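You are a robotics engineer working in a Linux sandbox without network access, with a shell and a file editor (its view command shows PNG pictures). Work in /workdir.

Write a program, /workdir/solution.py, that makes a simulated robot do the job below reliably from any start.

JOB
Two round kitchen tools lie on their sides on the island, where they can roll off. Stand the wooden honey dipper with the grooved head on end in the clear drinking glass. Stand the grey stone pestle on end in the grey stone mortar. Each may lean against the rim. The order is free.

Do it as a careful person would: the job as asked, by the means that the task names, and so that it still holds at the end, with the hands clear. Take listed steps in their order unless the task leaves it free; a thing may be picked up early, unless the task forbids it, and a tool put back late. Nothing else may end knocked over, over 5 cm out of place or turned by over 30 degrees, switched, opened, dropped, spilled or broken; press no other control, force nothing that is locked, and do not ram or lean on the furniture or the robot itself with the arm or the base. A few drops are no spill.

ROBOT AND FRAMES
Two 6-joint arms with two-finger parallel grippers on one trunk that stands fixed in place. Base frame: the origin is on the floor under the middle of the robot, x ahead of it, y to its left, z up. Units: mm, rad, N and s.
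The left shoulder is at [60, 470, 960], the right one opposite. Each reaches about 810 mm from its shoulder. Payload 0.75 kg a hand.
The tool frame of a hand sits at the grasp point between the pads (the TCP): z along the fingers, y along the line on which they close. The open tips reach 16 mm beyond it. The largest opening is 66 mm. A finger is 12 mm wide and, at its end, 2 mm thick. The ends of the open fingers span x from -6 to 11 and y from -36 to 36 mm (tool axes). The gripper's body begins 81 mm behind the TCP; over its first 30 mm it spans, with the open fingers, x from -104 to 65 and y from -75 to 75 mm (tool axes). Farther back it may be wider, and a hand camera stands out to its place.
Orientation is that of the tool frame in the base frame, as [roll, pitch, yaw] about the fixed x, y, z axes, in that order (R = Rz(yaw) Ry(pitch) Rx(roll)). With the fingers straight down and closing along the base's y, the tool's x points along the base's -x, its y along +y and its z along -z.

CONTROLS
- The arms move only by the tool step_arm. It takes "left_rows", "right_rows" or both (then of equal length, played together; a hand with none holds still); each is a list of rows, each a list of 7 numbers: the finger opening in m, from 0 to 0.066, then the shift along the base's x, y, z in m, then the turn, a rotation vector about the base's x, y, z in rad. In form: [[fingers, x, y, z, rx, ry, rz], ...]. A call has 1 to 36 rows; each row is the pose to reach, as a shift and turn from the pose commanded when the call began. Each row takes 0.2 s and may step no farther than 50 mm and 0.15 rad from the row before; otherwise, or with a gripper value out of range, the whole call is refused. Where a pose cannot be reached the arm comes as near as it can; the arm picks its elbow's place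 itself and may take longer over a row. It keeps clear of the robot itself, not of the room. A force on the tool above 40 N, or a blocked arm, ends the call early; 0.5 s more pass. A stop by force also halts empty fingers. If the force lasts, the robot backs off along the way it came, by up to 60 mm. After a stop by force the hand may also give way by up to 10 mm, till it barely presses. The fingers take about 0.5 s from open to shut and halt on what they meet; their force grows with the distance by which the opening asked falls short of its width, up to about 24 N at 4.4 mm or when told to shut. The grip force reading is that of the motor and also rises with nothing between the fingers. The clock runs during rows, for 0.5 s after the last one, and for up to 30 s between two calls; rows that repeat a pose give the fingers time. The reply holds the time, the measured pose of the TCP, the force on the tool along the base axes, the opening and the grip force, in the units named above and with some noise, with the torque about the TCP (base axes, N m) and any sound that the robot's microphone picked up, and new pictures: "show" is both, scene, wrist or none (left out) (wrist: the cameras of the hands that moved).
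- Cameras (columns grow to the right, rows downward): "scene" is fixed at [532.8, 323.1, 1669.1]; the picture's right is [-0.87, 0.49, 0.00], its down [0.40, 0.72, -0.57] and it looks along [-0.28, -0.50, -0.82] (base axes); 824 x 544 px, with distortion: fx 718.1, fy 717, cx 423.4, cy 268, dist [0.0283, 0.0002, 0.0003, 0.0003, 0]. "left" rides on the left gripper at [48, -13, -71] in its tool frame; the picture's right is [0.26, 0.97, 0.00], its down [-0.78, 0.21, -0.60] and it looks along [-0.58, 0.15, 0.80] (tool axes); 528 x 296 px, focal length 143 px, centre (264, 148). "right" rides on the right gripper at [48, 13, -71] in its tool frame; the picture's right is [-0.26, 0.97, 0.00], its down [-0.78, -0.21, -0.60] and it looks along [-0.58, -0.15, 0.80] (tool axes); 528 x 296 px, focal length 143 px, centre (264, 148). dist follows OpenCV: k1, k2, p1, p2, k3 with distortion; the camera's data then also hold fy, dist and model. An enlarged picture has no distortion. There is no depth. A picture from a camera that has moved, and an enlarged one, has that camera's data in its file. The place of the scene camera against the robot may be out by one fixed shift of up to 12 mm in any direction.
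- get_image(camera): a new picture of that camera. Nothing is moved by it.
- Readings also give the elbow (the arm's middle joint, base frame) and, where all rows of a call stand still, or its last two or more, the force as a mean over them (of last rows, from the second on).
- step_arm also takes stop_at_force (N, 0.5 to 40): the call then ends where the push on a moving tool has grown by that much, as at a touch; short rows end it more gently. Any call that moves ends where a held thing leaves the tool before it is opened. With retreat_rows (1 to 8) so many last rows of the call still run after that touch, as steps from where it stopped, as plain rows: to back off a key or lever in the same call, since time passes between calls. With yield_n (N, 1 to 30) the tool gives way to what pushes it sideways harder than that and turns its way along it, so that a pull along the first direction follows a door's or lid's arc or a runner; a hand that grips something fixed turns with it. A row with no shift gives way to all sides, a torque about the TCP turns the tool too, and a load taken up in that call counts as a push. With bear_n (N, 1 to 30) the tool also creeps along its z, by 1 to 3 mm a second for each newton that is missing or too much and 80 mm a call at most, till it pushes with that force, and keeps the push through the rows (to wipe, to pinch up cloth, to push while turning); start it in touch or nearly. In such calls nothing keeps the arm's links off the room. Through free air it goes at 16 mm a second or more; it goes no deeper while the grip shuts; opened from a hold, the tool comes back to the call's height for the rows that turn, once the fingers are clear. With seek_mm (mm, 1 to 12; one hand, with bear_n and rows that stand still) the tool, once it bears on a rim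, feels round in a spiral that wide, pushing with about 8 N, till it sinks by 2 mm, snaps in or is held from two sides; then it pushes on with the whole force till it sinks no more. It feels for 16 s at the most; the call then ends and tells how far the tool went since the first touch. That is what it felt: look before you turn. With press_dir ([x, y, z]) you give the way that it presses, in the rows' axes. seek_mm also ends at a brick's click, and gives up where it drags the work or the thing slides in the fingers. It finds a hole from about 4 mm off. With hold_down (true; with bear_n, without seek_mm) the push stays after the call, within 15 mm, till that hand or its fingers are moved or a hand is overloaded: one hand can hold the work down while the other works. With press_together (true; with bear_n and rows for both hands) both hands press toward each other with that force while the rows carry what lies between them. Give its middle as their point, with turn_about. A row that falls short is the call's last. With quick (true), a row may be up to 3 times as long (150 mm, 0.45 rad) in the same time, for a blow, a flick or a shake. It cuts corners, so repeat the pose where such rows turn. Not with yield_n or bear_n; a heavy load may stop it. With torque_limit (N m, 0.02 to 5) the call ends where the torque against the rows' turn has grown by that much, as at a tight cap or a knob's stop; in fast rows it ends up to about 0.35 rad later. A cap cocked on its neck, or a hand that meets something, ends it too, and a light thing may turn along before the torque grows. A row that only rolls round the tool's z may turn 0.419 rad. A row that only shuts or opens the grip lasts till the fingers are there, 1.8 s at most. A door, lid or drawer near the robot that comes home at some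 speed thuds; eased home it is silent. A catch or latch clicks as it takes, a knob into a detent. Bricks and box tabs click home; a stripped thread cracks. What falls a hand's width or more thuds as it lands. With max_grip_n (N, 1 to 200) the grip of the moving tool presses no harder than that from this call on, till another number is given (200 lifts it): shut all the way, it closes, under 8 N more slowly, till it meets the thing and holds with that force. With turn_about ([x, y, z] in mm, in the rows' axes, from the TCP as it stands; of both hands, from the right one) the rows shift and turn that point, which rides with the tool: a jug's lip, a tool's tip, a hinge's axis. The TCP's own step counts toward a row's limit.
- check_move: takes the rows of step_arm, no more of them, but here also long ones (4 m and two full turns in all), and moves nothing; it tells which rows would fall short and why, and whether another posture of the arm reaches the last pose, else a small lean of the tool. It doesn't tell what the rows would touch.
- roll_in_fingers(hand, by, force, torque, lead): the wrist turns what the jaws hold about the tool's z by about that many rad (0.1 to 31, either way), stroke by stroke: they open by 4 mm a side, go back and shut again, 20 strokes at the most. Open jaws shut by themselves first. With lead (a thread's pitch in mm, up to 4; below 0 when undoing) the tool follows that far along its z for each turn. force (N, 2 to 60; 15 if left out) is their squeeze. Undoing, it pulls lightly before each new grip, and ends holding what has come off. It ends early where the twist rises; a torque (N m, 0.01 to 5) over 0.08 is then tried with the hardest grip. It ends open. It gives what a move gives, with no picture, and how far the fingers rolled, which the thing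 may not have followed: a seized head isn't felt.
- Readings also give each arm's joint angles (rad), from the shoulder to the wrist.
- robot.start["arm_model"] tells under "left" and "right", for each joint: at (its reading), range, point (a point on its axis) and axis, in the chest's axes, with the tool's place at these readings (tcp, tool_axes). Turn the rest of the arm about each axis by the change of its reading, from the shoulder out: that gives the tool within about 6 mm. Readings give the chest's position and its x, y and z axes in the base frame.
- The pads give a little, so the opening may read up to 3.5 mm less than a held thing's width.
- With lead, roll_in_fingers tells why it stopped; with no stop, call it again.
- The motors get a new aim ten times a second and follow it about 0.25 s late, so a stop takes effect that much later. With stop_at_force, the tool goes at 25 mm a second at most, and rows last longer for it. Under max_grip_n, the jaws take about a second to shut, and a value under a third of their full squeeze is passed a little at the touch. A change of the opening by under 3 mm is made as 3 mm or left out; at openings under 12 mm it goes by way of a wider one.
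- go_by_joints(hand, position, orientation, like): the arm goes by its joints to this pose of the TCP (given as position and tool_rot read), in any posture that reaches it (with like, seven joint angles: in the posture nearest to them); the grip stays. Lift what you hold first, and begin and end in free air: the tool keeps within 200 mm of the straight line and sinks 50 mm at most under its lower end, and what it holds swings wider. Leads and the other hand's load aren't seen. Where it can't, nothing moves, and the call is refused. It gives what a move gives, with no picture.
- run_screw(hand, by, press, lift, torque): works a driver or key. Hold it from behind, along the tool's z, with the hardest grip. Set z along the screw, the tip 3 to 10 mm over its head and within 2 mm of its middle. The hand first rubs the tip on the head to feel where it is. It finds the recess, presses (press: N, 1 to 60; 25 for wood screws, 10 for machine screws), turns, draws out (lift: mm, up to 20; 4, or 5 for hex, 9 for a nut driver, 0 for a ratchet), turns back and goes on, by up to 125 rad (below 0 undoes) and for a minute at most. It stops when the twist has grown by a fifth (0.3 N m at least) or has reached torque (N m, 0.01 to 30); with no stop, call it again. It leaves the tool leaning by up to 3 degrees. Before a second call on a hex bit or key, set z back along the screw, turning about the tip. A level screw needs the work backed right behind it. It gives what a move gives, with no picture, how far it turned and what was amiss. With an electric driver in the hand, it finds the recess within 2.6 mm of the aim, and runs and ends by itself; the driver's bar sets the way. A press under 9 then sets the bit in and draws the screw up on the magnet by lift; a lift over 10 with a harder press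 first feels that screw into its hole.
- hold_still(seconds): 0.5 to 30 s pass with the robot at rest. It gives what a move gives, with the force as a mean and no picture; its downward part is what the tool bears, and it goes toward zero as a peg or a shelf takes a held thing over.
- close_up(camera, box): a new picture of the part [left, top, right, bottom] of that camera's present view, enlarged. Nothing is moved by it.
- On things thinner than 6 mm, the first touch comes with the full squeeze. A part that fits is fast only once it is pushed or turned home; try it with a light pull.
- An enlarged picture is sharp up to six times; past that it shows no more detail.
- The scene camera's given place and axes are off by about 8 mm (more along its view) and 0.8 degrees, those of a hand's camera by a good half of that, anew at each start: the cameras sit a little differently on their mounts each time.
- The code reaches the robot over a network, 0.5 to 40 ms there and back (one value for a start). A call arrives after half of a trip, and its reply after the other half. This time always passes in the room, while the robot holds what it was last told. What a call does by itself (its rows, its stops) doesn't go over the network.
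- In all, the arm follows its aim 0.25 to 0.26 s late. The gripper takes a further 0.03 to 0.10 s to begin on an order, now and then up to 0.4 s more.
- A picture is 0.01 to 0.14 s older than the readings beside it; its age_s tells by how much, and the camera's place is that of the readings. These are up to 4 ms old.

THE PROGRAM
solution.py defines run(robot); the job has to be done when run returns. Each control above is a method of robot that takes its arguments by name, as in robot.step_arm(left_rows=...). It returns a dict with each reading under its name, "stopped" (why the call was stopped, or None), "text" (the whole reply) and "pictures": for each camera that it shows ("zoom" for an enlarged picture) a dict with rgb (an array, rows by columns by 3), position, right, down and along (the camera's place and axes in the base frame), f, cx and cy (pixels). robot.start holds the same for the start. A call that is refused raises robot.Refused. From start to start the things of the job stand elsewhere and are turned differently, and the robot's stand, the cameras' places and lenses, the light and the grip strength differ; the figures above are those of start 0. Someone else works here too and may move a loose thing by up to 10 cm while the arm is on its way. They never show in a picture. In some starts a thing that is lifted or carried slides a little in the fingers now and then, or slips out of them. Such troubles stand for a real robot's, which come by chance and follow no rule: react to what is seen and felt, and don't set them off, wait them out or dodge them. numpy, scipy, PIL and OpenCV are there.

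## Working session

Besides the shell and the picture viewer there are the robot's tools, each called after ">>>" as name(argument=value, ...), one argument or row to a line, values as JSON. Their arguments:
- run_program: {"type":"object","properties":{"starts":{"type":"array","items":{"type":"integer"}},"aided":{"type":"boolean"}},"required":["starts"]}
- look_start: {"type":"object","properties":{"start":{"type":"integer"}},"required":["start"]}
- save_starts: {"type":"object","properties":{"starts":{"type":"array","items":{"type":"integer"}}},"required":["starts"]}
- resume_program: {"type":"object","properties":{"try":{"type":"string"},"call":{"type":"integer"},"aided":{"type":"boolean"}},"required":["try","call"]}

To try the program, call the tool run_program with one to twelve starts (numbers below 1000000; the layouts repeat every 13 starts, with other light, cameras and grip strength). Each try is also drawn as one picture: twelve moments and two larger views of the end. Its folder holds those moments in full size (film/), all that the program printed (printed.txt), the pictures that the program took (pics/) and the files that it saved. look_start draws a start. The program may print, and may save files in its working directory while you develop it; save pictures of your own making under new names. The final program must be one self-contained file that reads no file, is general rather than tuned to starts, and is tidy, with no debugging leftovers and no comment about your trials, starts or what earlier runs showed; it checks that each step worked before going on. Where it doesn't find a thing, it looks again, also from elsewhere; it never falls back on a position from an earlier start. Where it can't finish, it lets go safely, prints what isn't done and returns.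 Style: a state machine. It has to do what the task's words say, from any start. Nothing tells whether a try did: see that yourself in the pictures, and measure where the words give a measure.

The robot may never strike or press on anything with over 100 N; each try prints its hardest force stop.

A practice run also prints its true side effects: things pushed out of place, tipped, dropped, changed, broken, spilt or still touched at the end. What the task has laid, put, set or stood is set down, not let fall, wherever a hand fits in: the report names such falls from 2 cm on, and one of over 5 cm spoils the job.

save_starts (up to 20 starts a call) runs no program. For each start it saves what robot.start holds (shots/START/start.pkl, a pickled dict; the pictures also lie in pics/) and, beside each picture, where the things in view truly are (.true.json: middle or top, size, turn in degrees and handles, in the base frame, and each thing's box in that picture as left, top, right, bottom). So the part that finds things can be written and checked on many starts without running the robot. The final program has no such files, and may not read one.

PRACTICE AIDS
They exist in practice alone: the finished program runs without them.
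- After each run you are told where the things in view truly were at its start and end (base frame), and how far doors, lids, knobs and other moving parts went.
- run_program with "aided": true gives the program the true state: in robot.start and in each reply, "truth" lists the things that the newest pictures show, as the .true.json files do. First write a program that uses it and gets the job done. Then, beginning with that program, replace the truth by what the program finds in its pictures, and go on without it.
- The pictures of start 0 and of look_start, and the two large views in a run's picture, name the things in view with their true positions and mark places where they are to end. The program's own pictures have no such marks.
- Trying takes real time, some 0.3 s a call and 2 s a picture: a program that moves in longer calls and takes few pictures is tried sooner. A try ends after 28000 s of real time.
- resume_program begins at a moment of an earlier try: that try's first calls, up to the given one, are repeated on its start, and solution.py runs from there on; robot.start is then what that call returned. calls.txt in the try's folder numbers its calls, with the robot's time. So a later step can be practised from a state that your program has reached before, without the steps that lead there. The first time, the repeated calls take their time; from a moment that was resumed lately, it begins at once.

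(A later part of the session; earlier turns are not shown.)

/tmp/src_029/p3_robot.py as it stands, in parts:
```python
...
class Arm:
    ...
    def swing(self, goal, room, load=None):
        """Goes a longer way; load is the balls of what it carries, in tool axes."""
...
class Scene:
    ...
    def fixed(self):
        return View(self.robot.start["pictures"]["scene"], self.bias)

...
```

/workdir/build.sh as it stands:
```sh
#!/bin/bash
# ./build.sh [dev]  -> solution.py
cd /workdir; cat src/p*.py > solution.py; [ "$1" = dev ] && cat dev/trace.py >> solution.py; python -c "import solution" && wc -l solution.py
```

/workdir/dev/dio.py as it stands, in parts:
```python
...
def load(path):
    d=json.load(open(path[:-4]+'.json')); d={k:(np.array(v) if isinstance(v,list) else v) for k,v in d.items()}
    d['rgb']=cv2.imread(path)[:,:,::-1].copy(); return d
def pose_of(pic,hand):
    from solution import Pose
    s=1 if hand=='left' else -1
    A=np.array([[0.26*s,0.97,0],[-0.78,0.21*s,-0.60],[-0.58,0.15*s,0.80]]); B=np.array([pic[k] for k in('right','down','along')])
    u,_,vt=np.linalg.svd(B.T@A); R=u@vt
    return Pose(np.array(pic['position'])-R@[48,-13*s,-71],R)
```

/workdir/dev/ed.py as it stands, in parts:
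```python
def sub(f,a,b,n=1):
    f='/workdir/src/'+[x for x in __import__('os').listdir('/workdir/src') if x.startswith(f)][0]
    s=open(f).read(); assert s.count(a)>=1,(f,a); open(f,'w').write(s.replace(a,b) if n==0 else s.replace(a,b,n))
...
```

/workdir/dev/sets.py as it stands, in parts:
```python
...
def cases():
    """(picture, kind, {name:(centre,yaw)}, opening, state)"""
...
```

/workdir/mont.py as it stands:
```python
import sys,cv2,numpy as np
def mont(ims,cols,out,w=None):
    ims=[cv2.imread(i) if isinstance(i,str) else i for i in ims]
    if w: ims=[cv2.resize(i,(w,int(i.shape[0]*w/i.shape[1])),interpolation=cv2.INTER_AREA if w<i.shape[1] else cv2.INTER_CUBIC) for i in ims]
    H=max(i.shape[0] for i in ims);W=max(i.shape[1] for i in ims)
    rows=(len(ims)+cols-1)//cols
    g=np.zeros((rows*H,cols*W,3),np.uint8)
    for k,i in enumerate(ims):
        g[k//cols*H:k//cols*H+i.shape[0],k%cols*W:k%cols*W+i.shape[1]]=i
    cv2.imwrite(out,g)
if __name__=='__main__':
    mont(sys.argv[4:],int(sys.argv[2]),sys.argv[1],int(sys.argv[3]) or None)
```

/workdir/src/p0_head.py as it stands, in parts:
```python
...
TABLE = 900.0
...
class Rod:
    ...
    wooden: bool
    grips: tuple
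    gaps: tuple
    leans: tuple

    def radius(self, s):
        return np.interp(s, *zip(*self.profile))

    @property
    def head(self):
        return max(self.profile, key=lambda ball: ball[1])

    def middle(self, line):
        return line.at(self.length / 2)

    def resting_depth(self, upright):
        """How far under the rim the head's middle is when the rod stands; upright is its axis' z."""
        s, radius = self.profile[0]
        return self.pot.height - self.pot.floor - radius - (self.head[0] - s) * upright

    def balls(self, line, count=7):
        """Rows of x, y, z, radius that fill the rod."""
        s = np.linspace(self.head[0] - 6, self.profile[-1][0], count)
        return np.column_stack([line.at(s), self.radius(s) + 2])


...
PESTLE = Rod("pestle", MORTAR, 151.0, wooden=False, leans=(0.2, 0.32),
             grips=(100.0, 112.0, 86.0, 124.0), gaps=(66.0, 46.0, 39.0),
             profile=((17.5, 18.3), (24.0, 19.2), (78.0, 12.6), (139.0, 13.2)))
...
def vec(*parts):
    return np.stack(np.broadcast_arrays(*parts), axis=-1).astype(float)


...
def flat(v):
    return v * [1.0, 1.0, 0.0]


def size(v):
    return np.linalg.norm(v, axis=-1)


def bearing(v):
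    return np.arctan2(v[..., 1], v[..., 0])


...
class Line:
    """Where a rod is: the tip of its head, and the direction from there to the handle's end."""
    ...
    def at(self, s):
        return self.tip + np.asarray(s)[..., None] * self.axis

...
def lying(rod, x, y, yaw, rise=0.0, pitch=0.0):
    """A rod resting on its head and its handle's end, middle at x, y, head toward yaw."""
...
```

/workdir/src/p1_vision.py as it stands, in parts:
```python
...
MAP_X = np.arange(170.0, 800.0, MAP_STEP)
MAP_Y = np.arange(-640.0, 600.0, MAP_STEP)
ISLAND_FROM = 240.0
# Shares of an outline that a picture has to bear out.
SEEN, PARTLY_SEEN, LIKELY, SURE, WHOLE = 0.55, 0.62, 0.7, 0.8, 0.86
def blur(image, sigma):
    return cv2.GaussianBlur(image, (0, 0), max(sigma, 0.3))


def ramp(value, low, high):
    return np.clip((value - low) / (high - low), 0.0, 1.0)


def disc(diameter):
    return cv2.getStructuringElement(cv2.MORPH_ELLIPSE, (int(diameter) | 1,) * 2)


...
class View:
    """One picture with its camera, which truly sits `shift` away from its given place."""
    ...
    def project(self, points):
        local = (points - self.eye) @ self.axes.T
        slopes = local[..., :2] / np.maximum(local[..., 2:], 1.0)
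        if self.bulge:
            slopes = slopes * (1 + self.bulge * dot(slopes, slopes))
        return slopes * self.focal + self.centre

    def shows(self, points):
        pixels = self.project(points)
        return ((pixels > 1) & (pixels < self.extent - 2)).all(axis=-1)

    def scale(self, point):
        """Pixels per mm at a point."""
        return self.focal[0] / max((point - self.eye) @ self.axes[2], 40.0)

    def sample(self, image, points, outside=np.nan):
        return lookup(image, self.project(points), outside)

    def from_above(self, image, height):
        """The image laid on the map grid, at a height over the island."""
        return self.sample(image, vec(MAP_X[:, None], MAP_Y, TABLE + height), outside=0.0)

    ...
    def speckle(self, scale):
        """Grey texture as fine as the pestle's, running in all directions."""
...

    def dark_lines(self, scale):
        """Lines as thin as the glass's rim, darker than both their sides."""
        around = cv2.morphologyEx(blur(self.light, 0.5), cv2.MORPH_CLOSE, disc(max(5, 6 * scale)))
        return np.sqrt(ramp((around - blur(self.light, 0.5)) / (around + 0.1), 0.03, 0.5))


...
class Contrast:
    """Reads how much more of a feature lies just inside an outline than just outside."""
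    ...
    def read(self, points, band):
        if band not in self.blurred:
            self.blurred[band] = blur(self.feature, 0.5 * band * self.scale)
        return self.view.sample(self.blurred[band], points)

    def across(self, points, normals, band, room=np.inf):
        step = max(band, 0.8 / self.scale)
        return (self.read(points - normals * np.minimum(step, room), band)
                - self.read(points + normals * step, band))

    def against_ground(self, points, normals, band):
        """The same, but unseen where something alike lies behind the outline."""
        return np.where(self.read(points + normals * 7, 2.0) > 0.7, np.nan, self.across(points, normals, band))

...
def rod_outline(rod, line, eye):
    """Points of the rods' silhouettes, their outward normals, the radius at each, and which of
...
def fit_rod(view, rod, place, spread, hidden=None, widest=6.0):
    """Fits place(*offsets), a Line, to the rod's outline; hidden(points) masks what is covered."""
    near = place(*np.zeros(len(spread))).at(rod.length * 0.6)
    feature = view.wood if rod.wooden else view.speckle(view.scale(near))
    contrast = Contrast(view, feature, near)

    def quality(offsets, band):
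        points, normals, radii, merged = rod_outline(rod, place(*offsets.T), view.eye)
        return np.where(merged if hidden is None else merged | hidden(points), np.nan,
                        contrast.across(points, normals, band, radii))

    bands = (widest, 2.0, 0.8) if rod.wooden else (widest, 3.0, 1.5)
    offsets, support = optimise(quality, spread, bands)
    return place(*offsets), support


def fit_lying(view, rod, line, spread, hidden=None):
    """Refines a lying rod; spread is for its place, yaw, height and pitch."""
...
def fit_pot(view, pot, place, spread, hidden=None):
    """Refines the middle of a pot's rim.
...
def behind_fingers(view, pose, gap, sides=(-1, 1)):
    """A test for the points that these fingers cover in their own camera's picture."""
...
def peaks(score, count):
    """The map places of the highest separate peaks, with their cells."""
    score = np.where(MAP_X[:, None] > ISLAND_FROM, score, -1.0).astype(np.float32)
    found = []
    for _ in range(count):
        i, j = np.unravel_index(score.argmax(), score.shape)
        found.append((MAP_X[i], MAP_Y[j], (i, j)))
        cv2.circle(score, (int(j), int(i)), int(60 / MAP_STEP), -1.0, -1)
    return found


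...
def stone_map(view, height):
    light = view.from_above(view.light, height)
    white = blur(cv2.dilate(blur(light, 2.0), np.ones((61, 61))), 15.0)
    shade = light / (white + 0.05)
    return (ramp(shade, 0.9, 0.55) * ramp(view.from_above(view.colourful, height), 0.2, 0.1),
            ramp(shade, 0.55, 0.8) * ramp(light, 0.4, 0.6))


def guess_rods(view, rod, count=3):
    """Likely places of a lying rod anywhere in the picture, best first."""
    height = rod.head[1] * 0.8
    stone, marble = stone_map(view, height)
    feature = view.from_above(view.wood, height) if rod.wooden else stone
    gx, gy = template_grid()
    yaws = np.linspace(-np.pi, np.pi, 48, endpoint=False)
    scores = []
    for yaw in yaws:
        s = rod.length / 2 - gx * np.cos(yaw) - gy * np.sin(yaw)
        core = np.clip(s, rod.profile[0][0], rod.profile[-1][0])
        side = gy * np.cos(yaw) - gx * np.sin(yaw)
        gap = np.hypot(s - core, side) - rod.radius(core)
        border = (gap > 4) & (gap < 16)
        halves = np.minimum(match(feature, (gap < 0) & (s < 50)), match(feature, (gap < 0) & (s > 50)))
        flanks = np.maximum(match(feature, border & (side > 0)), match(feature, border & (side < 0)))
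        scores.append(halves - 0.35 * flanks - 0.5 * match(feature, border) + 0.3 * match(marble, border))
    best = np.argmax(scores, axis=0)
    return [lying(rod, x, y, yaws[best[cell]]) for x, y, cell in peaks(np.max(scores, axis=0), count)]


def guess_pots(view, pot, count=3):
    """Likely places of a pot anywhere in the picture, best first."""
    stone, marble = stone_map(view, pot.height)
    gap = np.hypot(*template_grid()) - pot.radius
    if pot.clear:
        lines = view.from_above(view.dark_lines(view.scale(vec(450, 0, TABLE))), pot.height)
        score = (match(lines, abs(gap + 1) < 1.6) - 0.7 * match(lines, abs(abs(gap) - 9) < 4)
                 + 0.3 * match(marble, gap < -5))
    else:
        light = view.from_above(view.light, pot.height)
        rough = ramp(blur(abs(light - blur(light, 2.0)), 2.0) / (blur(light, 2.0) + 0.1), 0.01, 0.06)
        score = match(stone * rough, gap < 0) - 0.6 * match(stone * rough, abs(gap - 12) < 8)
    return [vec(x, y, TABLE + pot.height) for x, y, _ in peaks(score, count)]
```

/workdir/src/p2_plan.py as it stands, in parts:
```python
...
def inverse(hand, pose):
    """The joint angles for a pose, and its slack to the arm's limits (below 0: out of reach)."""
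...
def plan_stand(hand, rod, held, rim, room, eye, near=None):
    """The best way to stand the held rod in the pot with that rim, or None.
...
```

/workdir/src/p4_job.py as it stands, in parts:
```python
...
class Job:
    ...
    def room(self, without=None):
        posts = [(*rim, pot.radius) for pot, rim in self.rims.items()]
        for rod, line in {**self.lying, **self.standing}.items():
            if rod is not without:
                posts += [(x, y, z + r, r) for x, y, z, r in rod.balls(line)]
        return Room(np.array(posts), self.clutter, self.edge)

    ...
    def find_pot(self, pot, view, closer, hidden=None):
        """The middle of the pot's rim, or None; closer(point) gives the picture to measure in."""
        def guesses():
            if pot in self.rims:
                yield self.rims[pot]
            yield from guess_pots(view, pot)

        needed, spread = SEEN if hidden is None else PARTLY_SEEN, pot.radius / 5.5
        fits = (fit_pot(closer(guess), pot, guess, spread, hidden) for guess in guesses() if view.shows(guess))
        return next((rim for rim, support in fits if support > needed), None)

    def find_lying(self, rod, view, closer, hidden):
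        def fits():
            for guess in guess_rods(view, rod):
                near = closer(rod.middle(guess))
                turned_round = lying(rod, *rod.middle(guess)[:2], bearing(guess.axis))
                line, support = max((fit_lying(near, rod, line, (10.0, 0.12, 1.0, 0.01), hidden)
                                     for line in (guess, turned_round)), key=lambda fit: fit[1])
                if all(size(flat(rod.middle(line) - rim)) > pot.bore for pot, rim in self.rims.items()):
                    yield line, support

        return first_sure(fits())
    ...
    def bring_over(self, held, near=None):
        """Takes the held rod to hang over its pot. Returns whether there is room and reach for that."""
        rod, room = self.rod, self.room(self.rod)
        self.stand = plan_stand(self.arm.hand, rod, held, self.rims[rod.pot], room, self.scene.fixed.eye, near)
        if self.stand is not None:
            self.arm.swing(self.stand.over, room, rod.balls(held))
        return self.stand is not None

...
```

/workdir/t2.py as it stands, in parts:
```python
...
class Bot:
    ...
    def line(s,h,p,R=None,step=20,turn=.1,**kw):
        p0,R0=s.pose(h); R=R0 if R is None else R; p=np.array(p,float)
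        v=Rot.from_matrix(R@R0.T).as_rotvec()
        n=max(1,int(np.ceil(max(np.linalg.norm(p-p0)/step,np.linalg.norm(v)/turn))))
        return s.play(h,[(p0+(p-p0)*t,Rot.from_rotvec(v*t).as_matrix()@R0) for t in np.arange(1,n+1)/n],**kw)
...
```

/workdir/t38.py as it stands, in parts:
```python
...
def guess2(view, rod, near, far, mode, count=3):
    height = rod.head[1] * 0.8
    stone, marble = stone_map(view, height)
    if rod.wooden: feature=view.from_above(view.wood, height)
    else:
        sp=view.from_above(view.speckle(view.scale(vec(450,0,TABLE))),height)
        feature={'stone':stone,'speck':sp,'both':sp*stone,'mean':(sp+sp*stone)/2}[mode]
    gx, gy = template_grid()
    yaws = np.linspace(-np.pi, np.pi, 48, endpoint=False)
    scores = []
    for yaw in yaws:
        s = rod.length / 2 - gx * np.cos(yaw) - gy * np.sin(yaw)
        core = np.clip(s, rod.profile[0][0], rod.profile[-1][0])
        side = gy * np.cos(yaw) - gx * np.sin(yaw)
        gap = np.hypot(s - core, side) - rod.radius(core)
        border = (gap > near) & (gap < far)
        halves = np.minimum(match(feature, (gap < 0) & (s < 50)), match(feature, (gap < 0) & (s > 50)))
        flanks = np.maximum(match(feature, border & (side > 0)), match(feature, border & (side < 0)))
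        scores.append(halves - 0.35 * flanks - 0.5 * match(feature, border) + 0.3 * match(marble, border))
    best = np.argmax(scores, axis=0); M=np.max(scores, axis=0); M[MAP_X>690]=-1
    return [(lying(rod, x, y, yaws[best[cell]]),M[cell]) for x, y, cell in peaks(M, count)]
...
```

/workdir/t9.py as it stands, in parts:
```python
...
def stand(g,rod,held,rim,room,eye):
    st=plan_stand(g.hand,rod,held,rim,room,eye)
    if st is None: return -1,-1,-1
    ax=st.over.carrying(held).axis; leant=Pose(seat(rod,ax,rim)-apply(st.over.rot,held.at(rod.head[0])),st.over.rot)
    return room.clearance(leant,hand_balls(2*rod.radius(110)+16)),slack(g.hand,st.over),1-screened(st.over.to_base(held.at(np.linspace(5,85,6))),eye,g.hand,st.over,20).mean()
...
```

View /tmp/m.png

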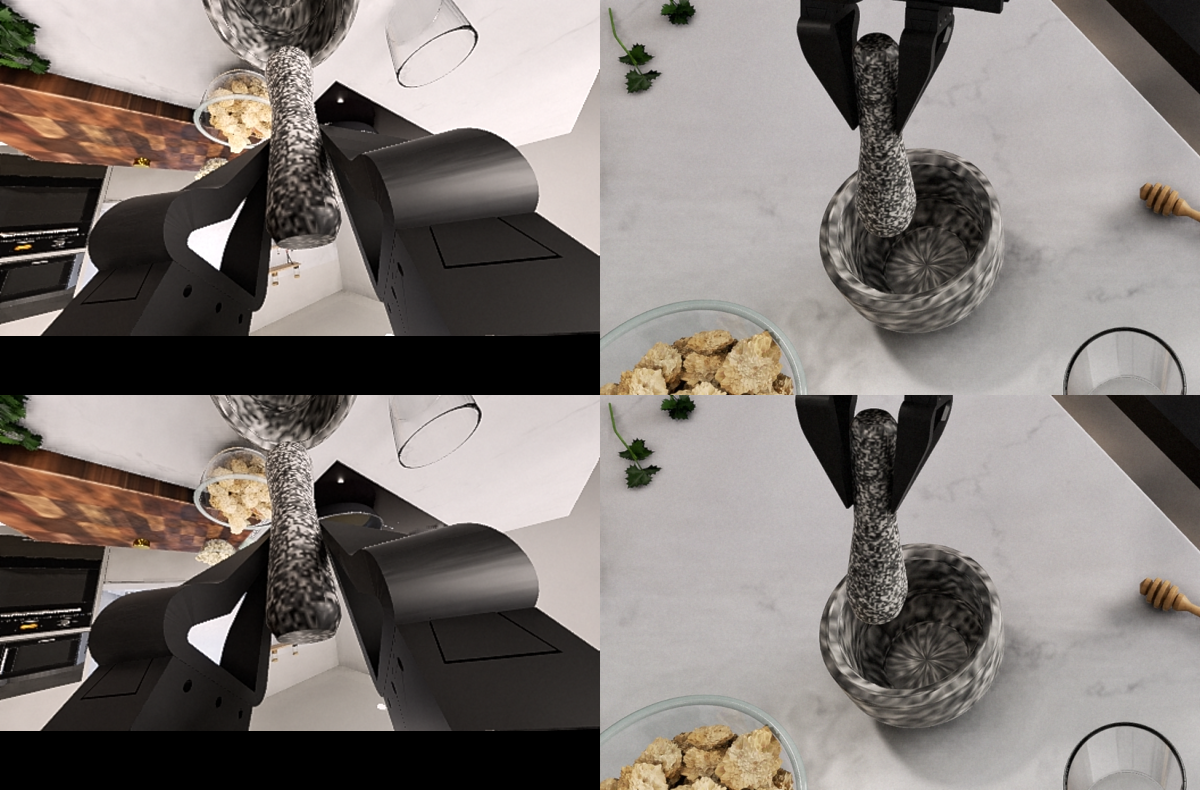

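```bash
cd /workdir && cat dev/dio.py; cat > t40.py <<'E'
import sys; sys.path.insert(0,'dev')
from dio import *; from solution import *
for n in('033','037','045','094','097','103'):
    p=load(f'runs/029_start131/pics/{n}_right.png'); P=pose_of(p,'right')
    q,s=inverse('right',P); print(n,P.at.round(),q.round(2),s.round(2))
E
python t40.py
```

```text
import json,cv2,numpy as np,pickle
def load(path):
    d=json.load(open(path[:-4]+'.json')); d={k:(np.array(v) if isinstance(v,list) else v) for k,v in d.items()}
    d['rgb']=cv2.imread(path)[:,:,::-1].copy(); return d
def pose_of(pic,hand):
    from solution import Pose
    s=1 if hand=='left' else -1
    A=np.array([[0.26*s,0.97,0],[-0.78,0.21*s,-0.60],[-0.58,0.15*s,0.80]]); B=np.array([pic[k] for k in('right','down','along')])
    u,_,vt=np.linalg.svd(B.T@A); R=u@vt
    return Pose(np.array(pic['position'])-R@[48,-13*s,-71],R)
033 [ 377. -163. 1024.] [0.57 0.13 1.61 0.49 1.23 2.22] 1.45
037 [ 506.  -33. 1129.] [ 0.77  0.74  0.32  0.01  1.46 -0.06] 0.01
045 [ 504.  -39. 1140.] [ 0.77  0.56  0.64 -0.    1.24 -0.05] 0.14
094 [ 515.  -24. 1124.] [ 0.64  0.36  1.35  1.23  0.46 -1.32] 0.73
097 [ 508.  -51. 1137.] [ 0.63  0.26  1.48  1.33  0.41 -1.41] 0.62
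103 [ 509.  -48. 1057.] [ 0.63  0.34  1.63  1.89  0.41 -2.02] 0.61
```

```bash
cd /workdir; cat t39.py; cat t37.py; sleep 420; cat /tmp/t38.out
```

```text
import sys,time,glob; sys.path.insert(0,'dev')
from dio import *; from layouts import layout
exec(''.join(open(f).read() for f in sorted(glob.glob('src/p[012]*.py'))))
def setup(s,rod):
    o=layout(s); eye=np.array(pickle.load(open(f'shots/{s}/start.pkl','rb'))['pictures']['scene']['position']); e=320 if s in(0,9,11) else 270
    pots={GLASS:vec(*o['tumbler'][0][:2],992),MORTAR:vec(*o['mortar'][0][:2],990)}
    L={r:lying(r,*o[r.name][0][:2],np.radians(o[r.name][1])) for r in RODS}
    posts=[(*c,p.radius) for p,c in pots.items()]+[(x,y,z+r,r) for k in RODS if k is not rod for x,y,z,r in k.balls(L[k])]
    return L[rod],pots[rod.pot],Room(np.array(posts),np.hypot(MAP_X[:,None]-436-e,MAP_Y+46)-95,e),eye
def show(s,rod,line=None):
    l,rim,room,eye=setup(s,rod); line=line or l
    for _ in range(3):
        t=time.process_time(); g=plan_grip(rod,line,rim,room,eye)
        print(s,rod.name[:3],'in %.0f'%(rod.middle(line)[0]-room.edge),rod.middle(line)[:2].round(),g and [g.hand[0],g.side,*[round(float(x),2) for x in(g.s,g.tilt,g.gap,g.roll,g.skew,g.draw)],g.stands],end=' ')
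        if g is None: print(); return
        p=g.pose(rod,line); t1=time.process_time(); low,top=plan_lift(g.hand,rod,p,held_line(p,line),room)
        I=Pose(np.zeros(3),np.eye(3)); f0=room.clearance(I,rod.balls(line),99); line=line.shifted(flat(low.at-p.at))
        print('skim',(low.at-p.at)[:2],'draw',size(flat(top.at-low.at)).round(),'free %.0f>%.0f'%(f0,room.clearance(I,rod.balls(line),99)),'%.1fs %.1fs'%(t1-t,time.process_time()-t1),flush=True)
        if g.stands: return
if __name__=='__main__':
    for s in range(13):
        for rod in RODS: show(s,rod)
    for x,y,a in((531,-253,-166),(594,-186,-173),(535,-262,-170),(567,-182,-162),(491,-254,-167)): show(11,PESTLE,lying(PESTLE,x,y,np.radians(a)))
import sys,glob,os,json; sys.path.insert(0,'dev')
from dio import *; from solution import *
R='runs/029_start120/pics/'
fs=sorted(glob.glob(R+'*.png'))[:14]; print([os.path.basename(f) for f in fs])
v=View(load(sorted(glob.glob(R+'*_scene.png'))[1]))
for g in guess_rods(v,PESTLE): print('guess',PESTLE.middle(g).round(),np.degrees(bearing(-g.axis)).round())
zs=sorted(glob.glob(R+'*_zoom.png'))[:6]
G=guess_rods(v,PESTLE)
for g,z in zip(G,zs[2:]):
    near=View(load(z)); tr=lying(PESTLE,*PESTLE.middle(g)[:2],bearing(g.axis))
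    for l in(g,tr):
        f,s=fit_lying(near,PESTLE,l,(10.,.12,1.,.01)); print(z[-12:],PESTLE.middle(f).round(),np.degrees(bearing(-f.axis)).round(),round(s,2))
p=load(R+'014_right.png'); v=View(p); pose=pose_of(p,'right'); cov=behind_fingers(v,pose,66)
print(pose.at)
for g in guess_rods(v,PESTLE):
    print('guess',PESTLE.middle(g).round(),np.degrees(bearing(-g.axis)).round()); tr=lying(PESTLE,*PESTLE.middle(g)[:2],bearing(g.axis))
    for l in(g,tr):
        f,s=fit_lying(v,PESTLE,l,(10.,.12,1.,.01),cov); print('   ',PESTLE.middle(f).round(),np.degrees(bearing(-f.axis)).round(),round(s,2))
242
```

```bash
cd /workdir && for i in $(seq 1 56); do if pgrep -f t38.py >/dev/null; then sleep 10; else break; fi; done; cat /tmp/t38.out
```

```text
242
```

```bash
cd /workdir && for i in $(seq 1 57); do if pgrep -f t38.py >/dev/null; then sleep 10; else break; fi; done; cat /tmp/t38.out; ps aux | grep t38 | head -3
```

```text
242
(4, 16, 'stone') [230   8   1   1   0   0   0   0   0   2] [0.   0.03 0.11 0.19] ['shots/200/000', 'shots/248/000', 'shots/265/000']
(12, 24, 'stone') [237   3   0   2] [0.06 0.1  0.19 0.29] ['shots/265/000', 'runs/012_start21/021']
(10, 22, 'speck') [242] [0.23 0.31 0.42 0.49] []
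(10, 22, 'both') [242] [0.19 0.26 0.33 0.41] []
(10, 22, 'mean') [242] [0.21 0.27 0.39 0.45] []
agent    11332  0.0  0.0   4320  2684 ?        S    02:16   0:00 grep t38
```

```bash
cd /workdir && cat dev/sets.py dev/ed.py; python - <<'E'
import sys; sys.path.insert(0,'dev')
from sets import cases
from collections import Counter
C=cases(); print(Counter(c[1] for c in C)); print(C[0]); print([c for c in C if c[1] not in('start','scene')][:2])
E
```

```text
import glob,os,json,pickle,re,numpy as np
def cases():
    """(picture, kind, {name:(centre,yaw)}, opening, state)"""
    C=[]
    for d in sorted(glob.glob('/workdir/shots/*')):
        f=d+'/pics/000_scene.true.json'; j=json.load(open(f)); j=j if isinstance(j,list) else j.get('things',j)
        C.append((d+'/pics/000_scene.png','start',{t['name']:(np.array(t['centre']),t['yaw']) for t in j if 'centre' in t and t['name'] in('pestle','honey dipper','mortar','tumbler')},66,'start'))
    for run in sorted(glob.glob('/workdir/runs/01[1-7]_*')+glob.glob('/workdir/runs/02[47]_*')+glob.glob('/workdir/runs/0[3-9]?_*')):
        if not os.path.exists(run+'/log.pkl'): continue
        T=open(run+'/trace.txt').read().split('\n'); LOG=pickle.load(open(run+'/log.pkl','rb'))
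        pics=[p for p in sorted(glob.glob(run+'/pics/*.png'),key=lambda p:int(os.path.basename(p).split('_')[0])) if not os.path.basename(p).startswith('000')]
        k=-1; st=''; op=66
        for l in T:
            w=l.split()
            if l.startswith('STATE'): st=w[1]+' '+w[2]
            m=re.search(r' op (\S+)',l)
            if m: op=float(m[1])
            if len(w)>1 and w[0].isdigit() and w[1] in('close_up','get_image'):
                k+=1
                if k>=len(pics): break
                tr={t['name']:(np.array(t['centre']),t['yaw']) for t in LOG[int(w[0])-1][2].get('truth') or [] if 'centre' in t and t['name'] in('pestle','honey dipper','mortar','tumbler')}
                C.append((pics[k],os.path.basename(pics[k])[:-4].split('_')[1],tr,op,st))
    return C
def sub(f,a,b,n=1):
    f='/workdir/src/'+[x for x in __import__('os').listdir('/workdir/src') if x.startswith(f)][0]
    s=open(f).read(); assert s.count(a)>=1,(f,a); open(f,'w').write(s.replace(a,b) if n==0 else s.replace(a,b,n))
def between(f,a,z,b):
    f='/workdir/src/'+[x for x in __import__('os').listdir('/workdir/src') if x.startswith(f)][0]
    s=open(f).read(); i=s.index(a); j=s.index(z,i+1); open(f,'w').write(s[:i]+b+s[j:])
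Counter({'zoom': 1806, 'right': 694, 'left': 333, 'scene': 319, 'start': 140})
('/workdir/shots/0/pics/000_scene.png', 'start', {'honey dipper': (array([346.,  33., 912.]), 94.0), 'pestle': (array([ 391., -225.,  919.]), 57.0), 'tumbler': (array([529.,  34., 946.]), -7.0), 'mortar': (array([ 535., -214.,  945.]), -172.0)}, 66, 'start')
[('/workdir/runs/011_start13/pics/005_zoom.png', 'zoom', {'honey dipper': (array([346.,  33., 912.]), 94.0), 'pestle': (array([ 391., -225.,  919.]), 57.0), 'mortar': (array([ 535., -214.,  945.]), -172.0)}, 65.9, 'survey None'), ('/workdir/runs/011_start13/pics/006_zoom.png', 'zoom', {'honey dipper': (array([346.,  33., 912.]), 94.0), 'pestle': (array([ 391., -225.,  919.]), 57.0), 'mortar': (array([ 535., -214.,  945.]), -172.0)}, 65.9, 'survey None')]
```

```bash
cd /workdir && python - <<'E'
import sys; sys.path.insert(0,'dev')
from ed import *
sub('p1','''    def sample(self, image, points, outside=np.nan):''','''    @property
    def usual_scale(self):
        """Pixels per mm on the island, roughly."""
        return self.focal[0] / (1.3 * (self.eye[2] - TABLE))

    def sample(self, image, points, outside=np.nan):''')
sub('p1','''    def dark_lines(self, scale):''','''    def signs_of(self, rod, scale):
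        return self.wood if rod.wooden else self.speckle(scale)

    def dark_lines(self, scale):''')
sub('p1','''    feature = view.wood if rod.wooden else view.speckle(view.scale(near))
    contrast = Contrast(view, feature, near)
''','''    contrast = Contrast(view, view.signs_of(rod, view.scale(near)), near)
''')
sub('p1','''    stone, marble = stone_map(view, height)
    feature = view.from_above(view.wood, height) if rod.wooden else stone
''','''    marble = stone_map(view, height)[1]
    feature = view.from_above(view.signs_of(rod, view.usual_scale), height)
''')
sub('p1','border = (gap > 4) & (gap < 16)','border = abs(gap - (10 if rod.wooden else 16)) < 6')
sub('p1','view.dark_lines(view.scale(vec(450, 0, TABLE)))','view.dark_lines(view.usual_scale)')
sub('p1','''        return np.where(self.read(points + normals * 7, 2.0) > 0.7, np.nan, self.across(points, normals, band))''','''        behind = self.read(points + normals * 7, 2.0)
        return np.where(behind > 0.7, np.nan, self.across(points, normals, band))''')
sub('p1','ISLAND_FROM = 240.0','WORKED_X = (240.0, 720.0)')
sub('p1','''    score = np.where(MAP_X[:, None] > ISLAND_FROM, score, -1.0).astype(np.float32)''','''    score = np.where((MAP_X == MAP_X.clip(*WORKED_X))[:, None], score, -1.0).astype(np.float32)''')
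E
./build.sh; awk 'length>110 {print FILENAME": "FNR}' src/*.py
cat > t41.py <<'E'
import sys,glob,os,json,time; sys.path.insert(0,'dev')
from dio import *; from solution import *; import solution as S
from sets import cases
from multiprocessing import Pool
cv2.setNumThreads(1)
base=View.speckle
def mk(d):
    def sp(self,scale):
        r=base(self,scale)
        return r if not d else r*ramp(cv2.dilate(self.colourful,disc(max(3,d*scale))),0.3,0.2)
    return sp
DS=(0,8,14)
def job(c):
    p=load(c[0]); v=View(p); pose=pose_of(p,c[1]); cov=behind_fingers(v,pose,c[3]); out=[]
    t=c[2].get('pestle')
    for d in DS:
        View.speckle=mk(d); good=bad=0; rank=9
        for k,g in enumerate(guess_rods(v,PESTLE)):
            for l in(g,lying(PESTLE,*PESTLE.middle(g)[:2],bearing(g.axis))):
                f,s=fit_lying(v,PESTLE,l,(10.,.12,1.,.01),cov)
                ok=t is not None and size(flat(PESTLE.middle(f)-t[0]))<35 and np.cos(bearing(-f.axis)-np.radians(t[1]))>0.95
                near=t is not None and size(flat(PESTLE.middle(f)-t[0]))<60
                if ok: good=max(good,s); rank=min(rank,k)
                elif not near: bad=max(bad,s)
        out+=[rank,good,bad]
    print(c[0][14:],c[4],np.round(out,2).tolist(),flush=True)
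    return out
if __name__=='__main__':
    C=[c for c in cases() if c[1] in('left','right') and (c[4].startswith('search') or c[4].startswith('approach pestle'))]
    Cs=[c for c in C if c[4].startswith('search')]; Ca=[c for c in C if not c[4].startswith('search')]
    print(len(Cs),len(Ca))
    C=Cs[::max(1,len(Cs)//14)]+Ca[::8]
    C+=[('/workdir/runs/029_start120/pics/014_right.png','right',{},66,'120')]
    Pool(2).map(job,C,1)
E
timeout 570 python t41.py
```

```text
1521 solution.py
src/p4_job.py: 79
src/p4_job.py: 185
22 120
015_start61/pics/154_left.png search honey [9.0, 0.0, 0.46, 9.0, 0.0, 0.46, 9.0, 0.0, 0.46]
015_start61/pics/158_right.png search honey [9.0, 0.0, 0.59, 9.0, 0.0, 0.59, 9.0, 0.0, 0.58]
016_start61/pics/106_right.png search honey [9.0, 0.0, 0.76, 9.0, 0.0, 0.76, 9.0, 0.0, 0.76]
017_start65/pics/030_left.png search pestle [0.0, 0.94, 0.53, 0.0, 0.94, 0.48, 0.0, 0.94, 0.48]
017_start65/pics/037_left.png search pestle [0.0, 0.92, 0.66, 0.0, 0.92, 0.66, 0.0, 0.92, 0.66]
017_start65/pics/043_right.png search pestle [0.0, 0.93, 0.58, 0.0, 0.93, 0.58, 0.0, 0.93, 0.58]
017_start65/pics/048_right.png search pestle [0.0, 0.89, 0.57, 0.0, 0.89, 0.57, 0.0, 0.89, 0.57]
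017_start67/pics/011_right.png search None [0.0, 0.88, 0.45, 0.0, 0.88, 0.45, 0.0, 0.88, 0.45]
017_start67/pics/017_left.png search None [0.0, 0.81, 0.0, 0.0, 0.81, 0.0, 0.0, 0.81, 0.0]
017_start67/pics/024_left.png search None [9.0, 0.0, 0.58, 9.0, 0.0, 0.58, 9.0, 0.0, 0.58]
017_start67/pics/043_right.png search pestle [0.0, 0.87, 0.74, 0.0, 0.87, 0.74, 0.0, 0.87, 0.74]
017_start67/pics/049_left.png search pestle [9, 0, 0, 9, 0, 0, 9, 0, 0]
017_start68/pics/009_left.png search None [0.0, 0.9, 0.63, 0.0, 0.9, 0.63, 0.0, 0.9, 0.63]
017_start67/pics/056_left.png search pestle [9.0, 0.0, 0.67, 9.0, 0.0, 0.67, 9.0, 0.0, 0.67]
017_start68/pics/016_left.png search None [9.0, 0.0, 0.66, 9.0, 0.0, 0.66, 9.0, 0.0, 0.66]
017_start68/pics/022_right.png search None [0.0, 0.85, 0.0, 0.0, 0.85, 0.0, 0.0, 0.85, 0.0]
017_start68/pics/027_right.png search None [1.0, 0.78, 0.54, 1.0, 0.78, 0.54, 1.0, 0.78, 0.54]
017_start68/pics/094_right.png search pestle [9.0, 0.0, 0.68, 9.0, 0.0, 0.68, 9.0, 0.0, 0.68]
024_start74/pics/083_right.png search pestle [9.0, 0.0, 0.63, 9.0, 0.0, 0.63, 9.0, 0.0, 0.63]
017_start68/pics/100_left.png search pestle [9.0, 0.0, 0.68, 9.0, 0.0, 0.7, 9.0, 0.0, 0.7]
027_start87/pics/109_right.png search honey [9.0, 0.0, 0.78, 9.0, 0.0, 0.78, 9.0, 0.0, 0.78]
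027_start87/pics/089_right.png search pestle [9.0, 0.0, 0.62, 9.0, 0.0, 0.56, 9.0, 0.0, 0.56]
011_start17/pics/047_right.png approach pestle [0.0, 0.94, 0.31, 0.0, 0.94, 0.54, 0.0, 0.94, 0.54]
011_start13/pics/012_right.png approach pestle [0.0, 0.92, 0.89, 0.0, 0.92, 0.89, 0.0, 0.92, 0.89]
012_start20/pics/012_right.png approach pestle [0.0, 0.93, 0.0, 0.0, 0.93, 0.0, 0.0, 0.93, 0.0]
012_start24/pics/073_right.png approach pestle [0.0, 0.91, 0.0, 0.0, 0.91, 0.0, 0.0, 0.91, 0.0]
013_start24/pics/013_right.png approach pestle [0.0, 0.93, 0.54, 0.0, 0.93, 0.54, 0.0, 0.93, 0.54]
014_start22/pics/013_right.png approach pestle [0.0, 0.88, 0.53, 0.0, 0.88, 0.53, 0.0, 0.88, 0.53]
015_start65/pics/044_right.png approach pestle [0.0, 0.95, 0.6, 0.0, 0.95, 0.6, 0.0, 0.95, 0.6]
015_start61/pics/013_right.png approach pestle [0.0, 0.94, 0.7, 0.0, 0.94, 0.7, 0.0, 0.94, 0.7]
016_start66/pics/012_right.png approach pestle [0.0, 0.95, 0.7, 0.0, 0.95, 0.7, 0.0, 0.95, 0.7]
017_start63/pics/027_right.png approach pestle [0.0, 0.94, 0.23, 0.0, 0.94, 0.23, 0.0, 0.94, 0.23]
024_start102/pics/014_right.png approach pestle [0.0, 0.95, 0.0, 0.0, 0.95, 0.0, 0.0, 0.95, 0.0]
024_start74/pics/013_right.png approach pestle [0.0, 0.93, 0.62, 0.0, 0.93, 0.62, 0.0, 0.93, 0.62]
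027_start73/pics/013_right.png approach pestle [0.0, 0.88, 0.53, 0.0, 0.88, 0.53, 0.0, 0.88, 0.53]
027_start80/pics/027_right.png approach pestle [0.0, 0.89, 0.8, 0.0, 0.89, 0.8, 0.0, 0.89, 0.8]
027_start85/pics/012_right.png approach pestle [0.0, 0.95, 0.52, 0.0, 0.95, 0.52, 0.0, 0.95, 0.52]
029_start120/pics/014_right.png 120 [9.0, 0.0, 0.78, 9.0, 0.0, 0.78, 9.0, 0.0, 0.78]
```

```bash
cd /workdir && cat dev/dbg.py; cat > t42.py <<'E'
import sys,glob,os,json,time; sys.path.insert(0,'dev')
from dio import *; from solution import *; import solution as S
from sets import cases
want=['011_start13/pics/012_right','027_start80/pics/027_right','027_start87/pics/109_right','016_start61/pics/106_right','017_start67/pics/043_right','016_start66/pics/012_right']
out=[]
for c in cases():
    if any(w in c[0] for w in want):
        p=load(c[0]); v=View(p); pose=pose_of(p,c[1]); cov=behind_fingers(v,pose,c[3]); im=p['rgb'][:,:,::-1].copy()
        for k,g in enumerate(guess_rods(v,PESTLE)):
            f,s=max((fit_lying(v,PESTLE,l,(10.,.12,1.,.01),cov) for l in(g,lying(PESTLE,*PESTLE.middle(g)[:2],bearing(g.axis)))),key=lambda t:t[1])
            if s>0.68:
                U=v.project(rod_outline(PESTLE,Line(f.tip[None],f.axis[None]),v.eye)[0]).reshape(-1,2)
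                for u in U: cv2.circle(im,tuple(u.round().astype(int).tolist()),1,(0,0,255),-1)
                cv2.putText(im,'%d %.2f'%(k,s),tuple(np.clip(U.mean(0),[0,20],[450,280]).astype(int).tolist()),0,0.6,(0,255,0),2)
        out.append(f'/tmp/f{len(out)}.png'); cv2.imwrite(out[-1],im)
os.system('python mont.py /tmp/m.png 2 600 '+' '.join(out))
E
python t42.py
```

```text
import cv2,numpy as np
def canvas(v,feature=None):
    if feature is None: return np.ascontiguousarray(v.rgb.astype(np.uint8)[:,:,::-1])
    return cv2.cvtColor((np.clip(feature,0,1)*255).astype(np.uint8),cv2.COLOR_GRAY2BGR)
def dots(im,px,col=(0,0,255),r=1):
    for u in px.reshape(-1,2):
        if np.abs(u).max()<5000: cv2.circle(im,tuple(u.round().astype(int).tolist()),r,col,-1)
def label(im,t): cv2.putText(im,t,(4,16),0,.5,(0,0,0),3); cv2.putText(im,t,(4,16),0,.5,(0,255,255),1); return im
```

View /tmp/m.png

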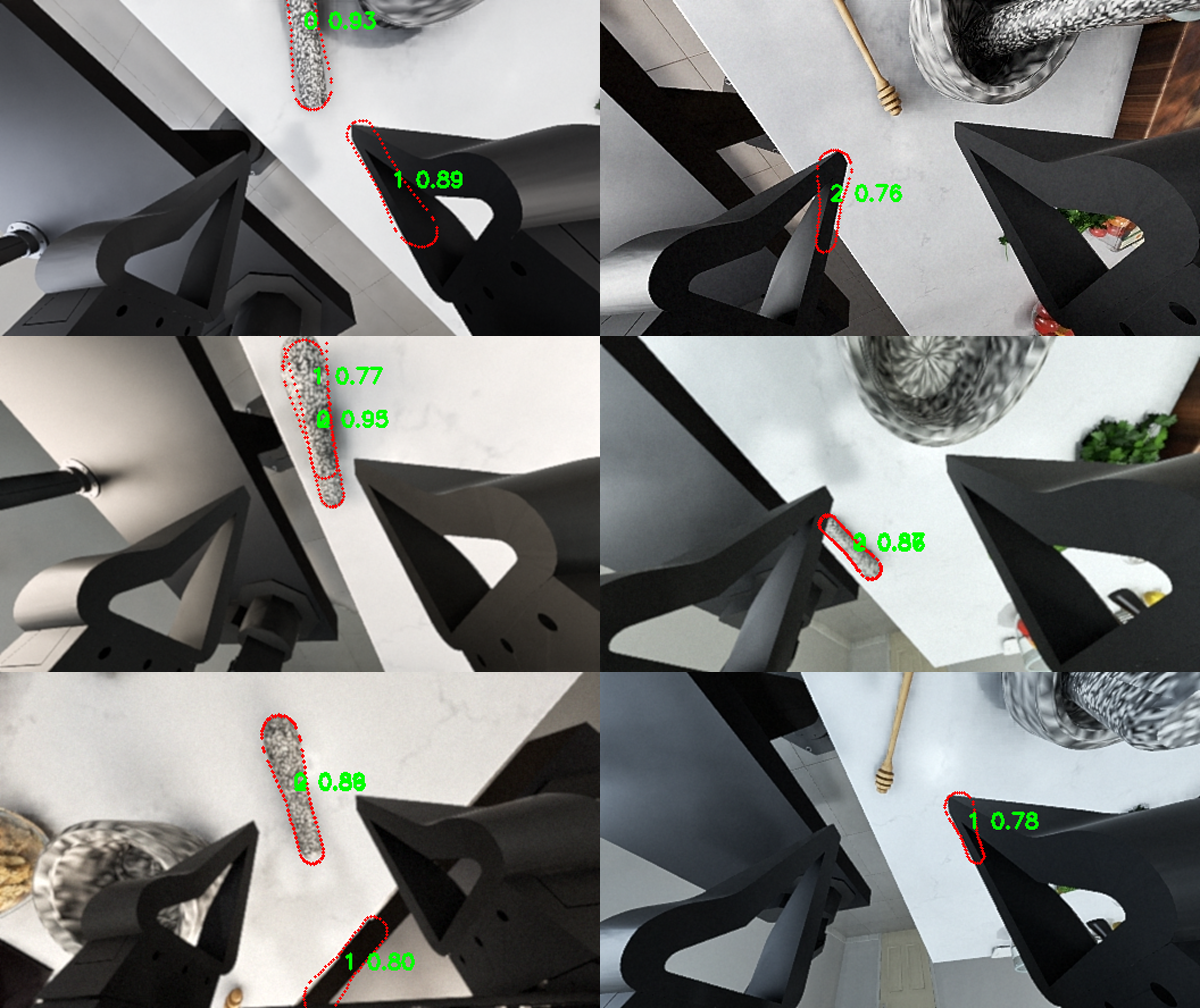

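```bash
cd /workdir && cat > t43.py <<'E'
import sys,glob,os,json,time; sys.path.insert(0,'dev')
from dio import *; from solution import *; import solution as S
from sets import cases
R=[]
for c in cases():
    if c[1] in('left','right') and c[4].split()[0] in('approach','aim','straddle','search') and 'pestle' in c[4] and 'pestle' in c[2] and c[2]['pestle'][0][2]<925:
        v=View(load(c[0])); t=c[2]['pestle']; l=lying(PESTLE,*t[0][:2],np.radians(t[1]))
        x=v.sample(v.light,l.at(np.linspace(20,130,24))[None])
        if np.isfinite(x).sum()>8: R.append((np.nanmean(x),c[0][14:],c[4]))
R.sort(); print(len(R),np.percentile([r[0] for r in R],[1,5,25,50]).round(2)); print(*R[:8],sep='\n')
for f,u in(('011_start13/pics/012_right',(350,165)),('027_start80/pics/027_right',(305,255)),('016_start61/pics/106_right',(203,175))):
    v=View(load('runs/'+f+'.png')); print(blur(v.light,2)[u[1],u[0]])
E
python t43.py
```

```text
264 [0.29 0.39 0.53 0.61]
(np.float32(0.1813255), '017_start67/pics/056_left.png', 'search pestle')
(np.float32(0.18794489), '012_start24/pics/012_right.png', 'approach pestle')
(np.float32(0.25558215), '027_start75/pics/035_right.png', 'straddle pestle')
(np.float32(0.30723888), '027_start75/pics/028_right.png', 'aim pestle')
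(np.float32(0.35718697), '027_start75/pics/069_right.png', 'straddle pestle')
(np.float32(0.361361), '016_start61/pics/025_right.png', 'straddle pestle')
(np.float32(0.3723402), '027_start88/pics/047_right.png', 'approach pestle')
(np.float32(0.3748941), '024_start75/pics/022_right.png', 'straddle pestle')
0.05401359
0.060408544
0.09590744
```

```bash
cd /workdir && python - <<'E'
import sys; sys.path.insert(0,'dev')
from ed import *
sub('p1','''    def from_above(self, image, height):''','''    def is_black(self, points):
        """Whether the picture is so dark there that its grain would pass for speckle."""
        return self.sample(self.light, points[None], outside=0.2).mean() < 0.2

    def from_above(self, image, height):''')
sub('p4','''        needed, spread = SEEN if hidden is None else PARTLY_SEEN, pot.radius / 5.5
        fits = (fit_pot(closer(guess), pot, guess, spread, hidden) for guess in guesses() if view.shows(guess))
''','''        needed, spread = SEEN if hidden is None else PARTLY_SEEN, pot.radius / 5.5
        fits = (fit_pot(closer(place), pot, place, spread, hidden) for place in filter(view.shows, guesses()))
''')
sub('p4','''                if all(size(flat(rod.middle(line) - rim)) > pot.bore for pot, rim in self.rims.items()):
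                    yield line, support
''','''                in_pot = any(size(flat(rod.middle(line) - rim)) < pot.bore for pot, rim in self.rims.items())
                if not (in_pot or near.is_black(line.at(np.linspace(20, 130, 24)))):
                    yield line, support
''')
sub('p4','''        rod, room = self.rod, self.room(self.rod)
        self.stand = plan_stand(self.arm.hand, rod, held, self.rims[rod.pot], room, self.scene.fixed.eye, near)
        if self.stand is not None:
            self.arm.swing(self.stand.over, room, rod.balls(held))
''','''        rod, arm, room = self.rod, self.arm, self.room(self.rod)
        self.stand = plan_stand(arm.hand, rod, held, self.rims[rod.pot], room, self.scene.fixed.eye, near)
        if self.stand is not None:
            arm.swing(self.stand.over, room, rod.balls(held))
''')
E
./build.sh; awk 'length>110 {print FILENAME": "FNR}' src/*.py; python t39.py
```

```text
1526 solution.py
0 pes in 71 [ 391. -225.] ['r', 1, 100.0, 0.5, 66.0, 0.0, 0.0, 0.0, True] skim [ 40. 100.] draw 0.0 free 34>56 0.4s 0.1s
0 hon in 26 [346.  33.] ['r', 1, 118.0, 0.5, 32.0, 0.0, 0.0, 0.0, True] skim [80. 20.] draw 0.0 free 134>56 0.3s 0.1s
1 pes in 46 [ 316. -134.] ['r', 1, 100.0, 0.5, 66.0, 0.0, 0.0, 0.0, True] skim [100. -80.] draw 0.0 free 80>77 0.3s 0.1s
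1 hon in 42 [312.  85.] ['l', 1, 118.0, 0.5, 23.0, 0.0, 0.0, 0.0, True] skim [80. 20.] draw 0.0 free 80>45 0.3s 0.1s
2 pes in 87 [ 357. -243.] ['r', 1, 100.0, 0.5, 66.0, 0.0, 0.0, 0.0, True] skim [ 60. -20.] draw 0.0 free 118>77 0.3s 0.1s
2 hon in 81 [351.  64.] ['l', 1, 118.0, 0.5, 32.0, 0.0, 0.0, 0.0, True] skim [20.  0.] draw 0.0 free 55>35 0.3s 0.1s
3 pes in 62 [ 332. -272.] ['r', 1, 100.0, 0.5, 66.0, 0.0, 0.0, 0.0, True] skim [ 80. -20.] draw 0.0 free 107>76 0.4s 0.1s
3 hon in 120 [390. -23.] ['r', 1, 118.0, 0.5, 32.0, 0.0, 0.0, 0.0, True] skim [20. 20.] draw 0.0 free 85>57 0.3s 0.1s
4 pes in 64 [ 334. -329.] ['r', 1, 100.0, 0.5, 66.0, 0.0, 0.0, 0.0, True] skim [0. 0.] draw 0.0 free 94>94 0.3s 0.1s
4 hon in 82 [352. -10.] ['l', 1, 118.0, 0.34, 32.0, 0.15, 0.12, 35.0, True] skim [40.  0.] draw 0.0 free 115>90 0.3s 0.1s
5 pes in 109 [ 379. -175.] ['r', 1, 100.0, 0.5, 66.0, 0.0, 0.0, 0.0, True] skim [20.  0.] draw 0.0 free 41>30 0.3s 0.1s
5 hon in 115 [385. -18.] ['l', 1, 118.0, 0.5, 32.0, 0.0, 0.12, 0.0, True] skim [20.  0.] draw 0.0 free 41>49 0.4s 0.1s
6 pes in 50 [ 320. -180.] ['r', 1, 100.0, 0.5, 66.0, 0.0, 0.0, 0.0, True] skim [ 80. 120.] draw 0.0 free 90>81 0.3s 0.1s
6 hon in 52 [322.  40.] ['l', 1, 118.0, 0.34, 32.0, 0.3, 0.0, 0.0, True] skim [ 80. 160.] draw 0.0 free 70>31 0.3s 0.1s
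7 pes in 94 [ 364. -210.] ['r', 1, 100.0, 0.5, 66.0, 0.0, 0.0, 0.0, True] skim [40.  0.] draw 0.0 free 107>86 0.3s 0.1s
7 hon in 64 [334. 138.] ['l', 1, 118.0, 0.34, 32.0, 0.0, 0.0, 0.0, True] skim [ 80. 140.] draw 0.0 free 96>81 0.3s 0.1s
8 pes in 77 [ 347. -105.] ['r', 1, 100.0, 0.5, 66.0, 0.0, 0.0, 0.0, True] skim [60.  0.] draw 0.0 free 46>69 0.4s 0.1s
8 hon in 87 [357.  44.] ['r', 1, 118.0, 0.34, 32.0, 0.0, 0.0, 35.0, True] skim [0. 0.] draw 0.0 free 46>46 0.4s 0.1s
9 pes in 89 [ 409. -324.] ['r', 1, 100.0, 0.5, 66.0, 0.0, 0.0, 0.0, True] skim [60.  0.] draw 0.0 free 190>183 0.3s 0.1s
9 hon in 86 [406. -46.] ['l', 1, 118.0, 0.17, 32.0, 0.3, 0.0, 35.0, True] skim [40. 60.] draw 0.0 free 68>68 0.3s 0.1s
10 pes in 74 [ 344. -273.] ['r', 1, 100.0, 0.5, 66.0, 0.0, 0.0, 0.0, True] skim [  60. -120.] draw 0.0 free 81>78 0.3s 0.1s
10 hon in 76 [346.  98.] ['l', 1, 118.0, 0.17, 32.0, 0.0, 0.0, 35.0, True] skim [60. 60.] draw 0.0 free 102>149 0.3s 0.1s
11 pes in 184 [ 504. -203.] ['r', -1, 100.0, 0.0, 46.0, 0.0, 0.0, 35.0, True] skim [-40.  20.] draw 0.0 free 45>63 0.3s 0.1s
11 hon in 48 [368. -36.] ['r', 1, 118.0, 0.34, 23.0, 0.3, 0.0, 35.0, True] skim [ 80. -60.] draw 0.0 free 61>27 0.3s 0.1s
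12 pes in 57 [ 327. -296.] ['r', 1, 100.0, 0.5, 66.0, 0.0, 0.0, 0.0, True] skim [  80. -140.] draw 0.0 free 87>77 0.3s 0.1s
12 hon in 130 [400.  25.] ['l', 1, 118.0, 0.34, 32.0, 0.0, 0.0, 0.0, True] skim [20.  0.] draw 0.0 free 147>132 0.3s 0.1s
11 pes in 211 [ 531. -253.] ['r', 1, 124.0, 0.0, 46.08, 0.66, 0.28, 35.0, True] skim [-100.   20.] draw 0.0 free -8>39 1.7s 0.1s
11 pes in 274 [ 594. -186.] ['r', 1, 75.5, -0.6, 46.0, 0.22, 0.0, 0.0, False] skim [-140.  -20.] draw 0.0 free 46>49 1.8s 0.1s
11 pes in 134 [ 454. -206.] ['r', -1, 100.0, 0.17, 66.0, -0.15, 0.0, 35.0, True] skim [-20.   0.] draw 0.0 free 49>55 0.3s 0.1s
11 pes in 215 [ 535. -262.] None 
11 pes in 247 [ 567. -182.] ['r', 1, 24.0, -0.45, 51.37, 0.22, 0.0, 0.0, False] skim [-100.  -20.] draw 0.0 free 43>60 1.9s 0.1s
11 pes in 147 [ 467. -202.] ['r', -1, 100.0, -0.15, 66.0, -0.15, 0.0, 0.0, True] skim [0. 0.] draw 0.0 free 60>60 0.3s 0.1s
11 pes in 171 [ 491. -254.] ['r', 1, 24.0, -0.45, 58.37, 0.0, 0.0, 0.0, False] skim [-20.  60.] draw 0.0 free 0>63 1.9s 0.1s
11 pes in 151 [ 471. -194.] ['r', -1, 100.0, 0.0, 66.0, 0.0, 0.0, 35.0, True] skim [0. 0.] draw 0.0 free 63>63 0.3s 0.1s
```

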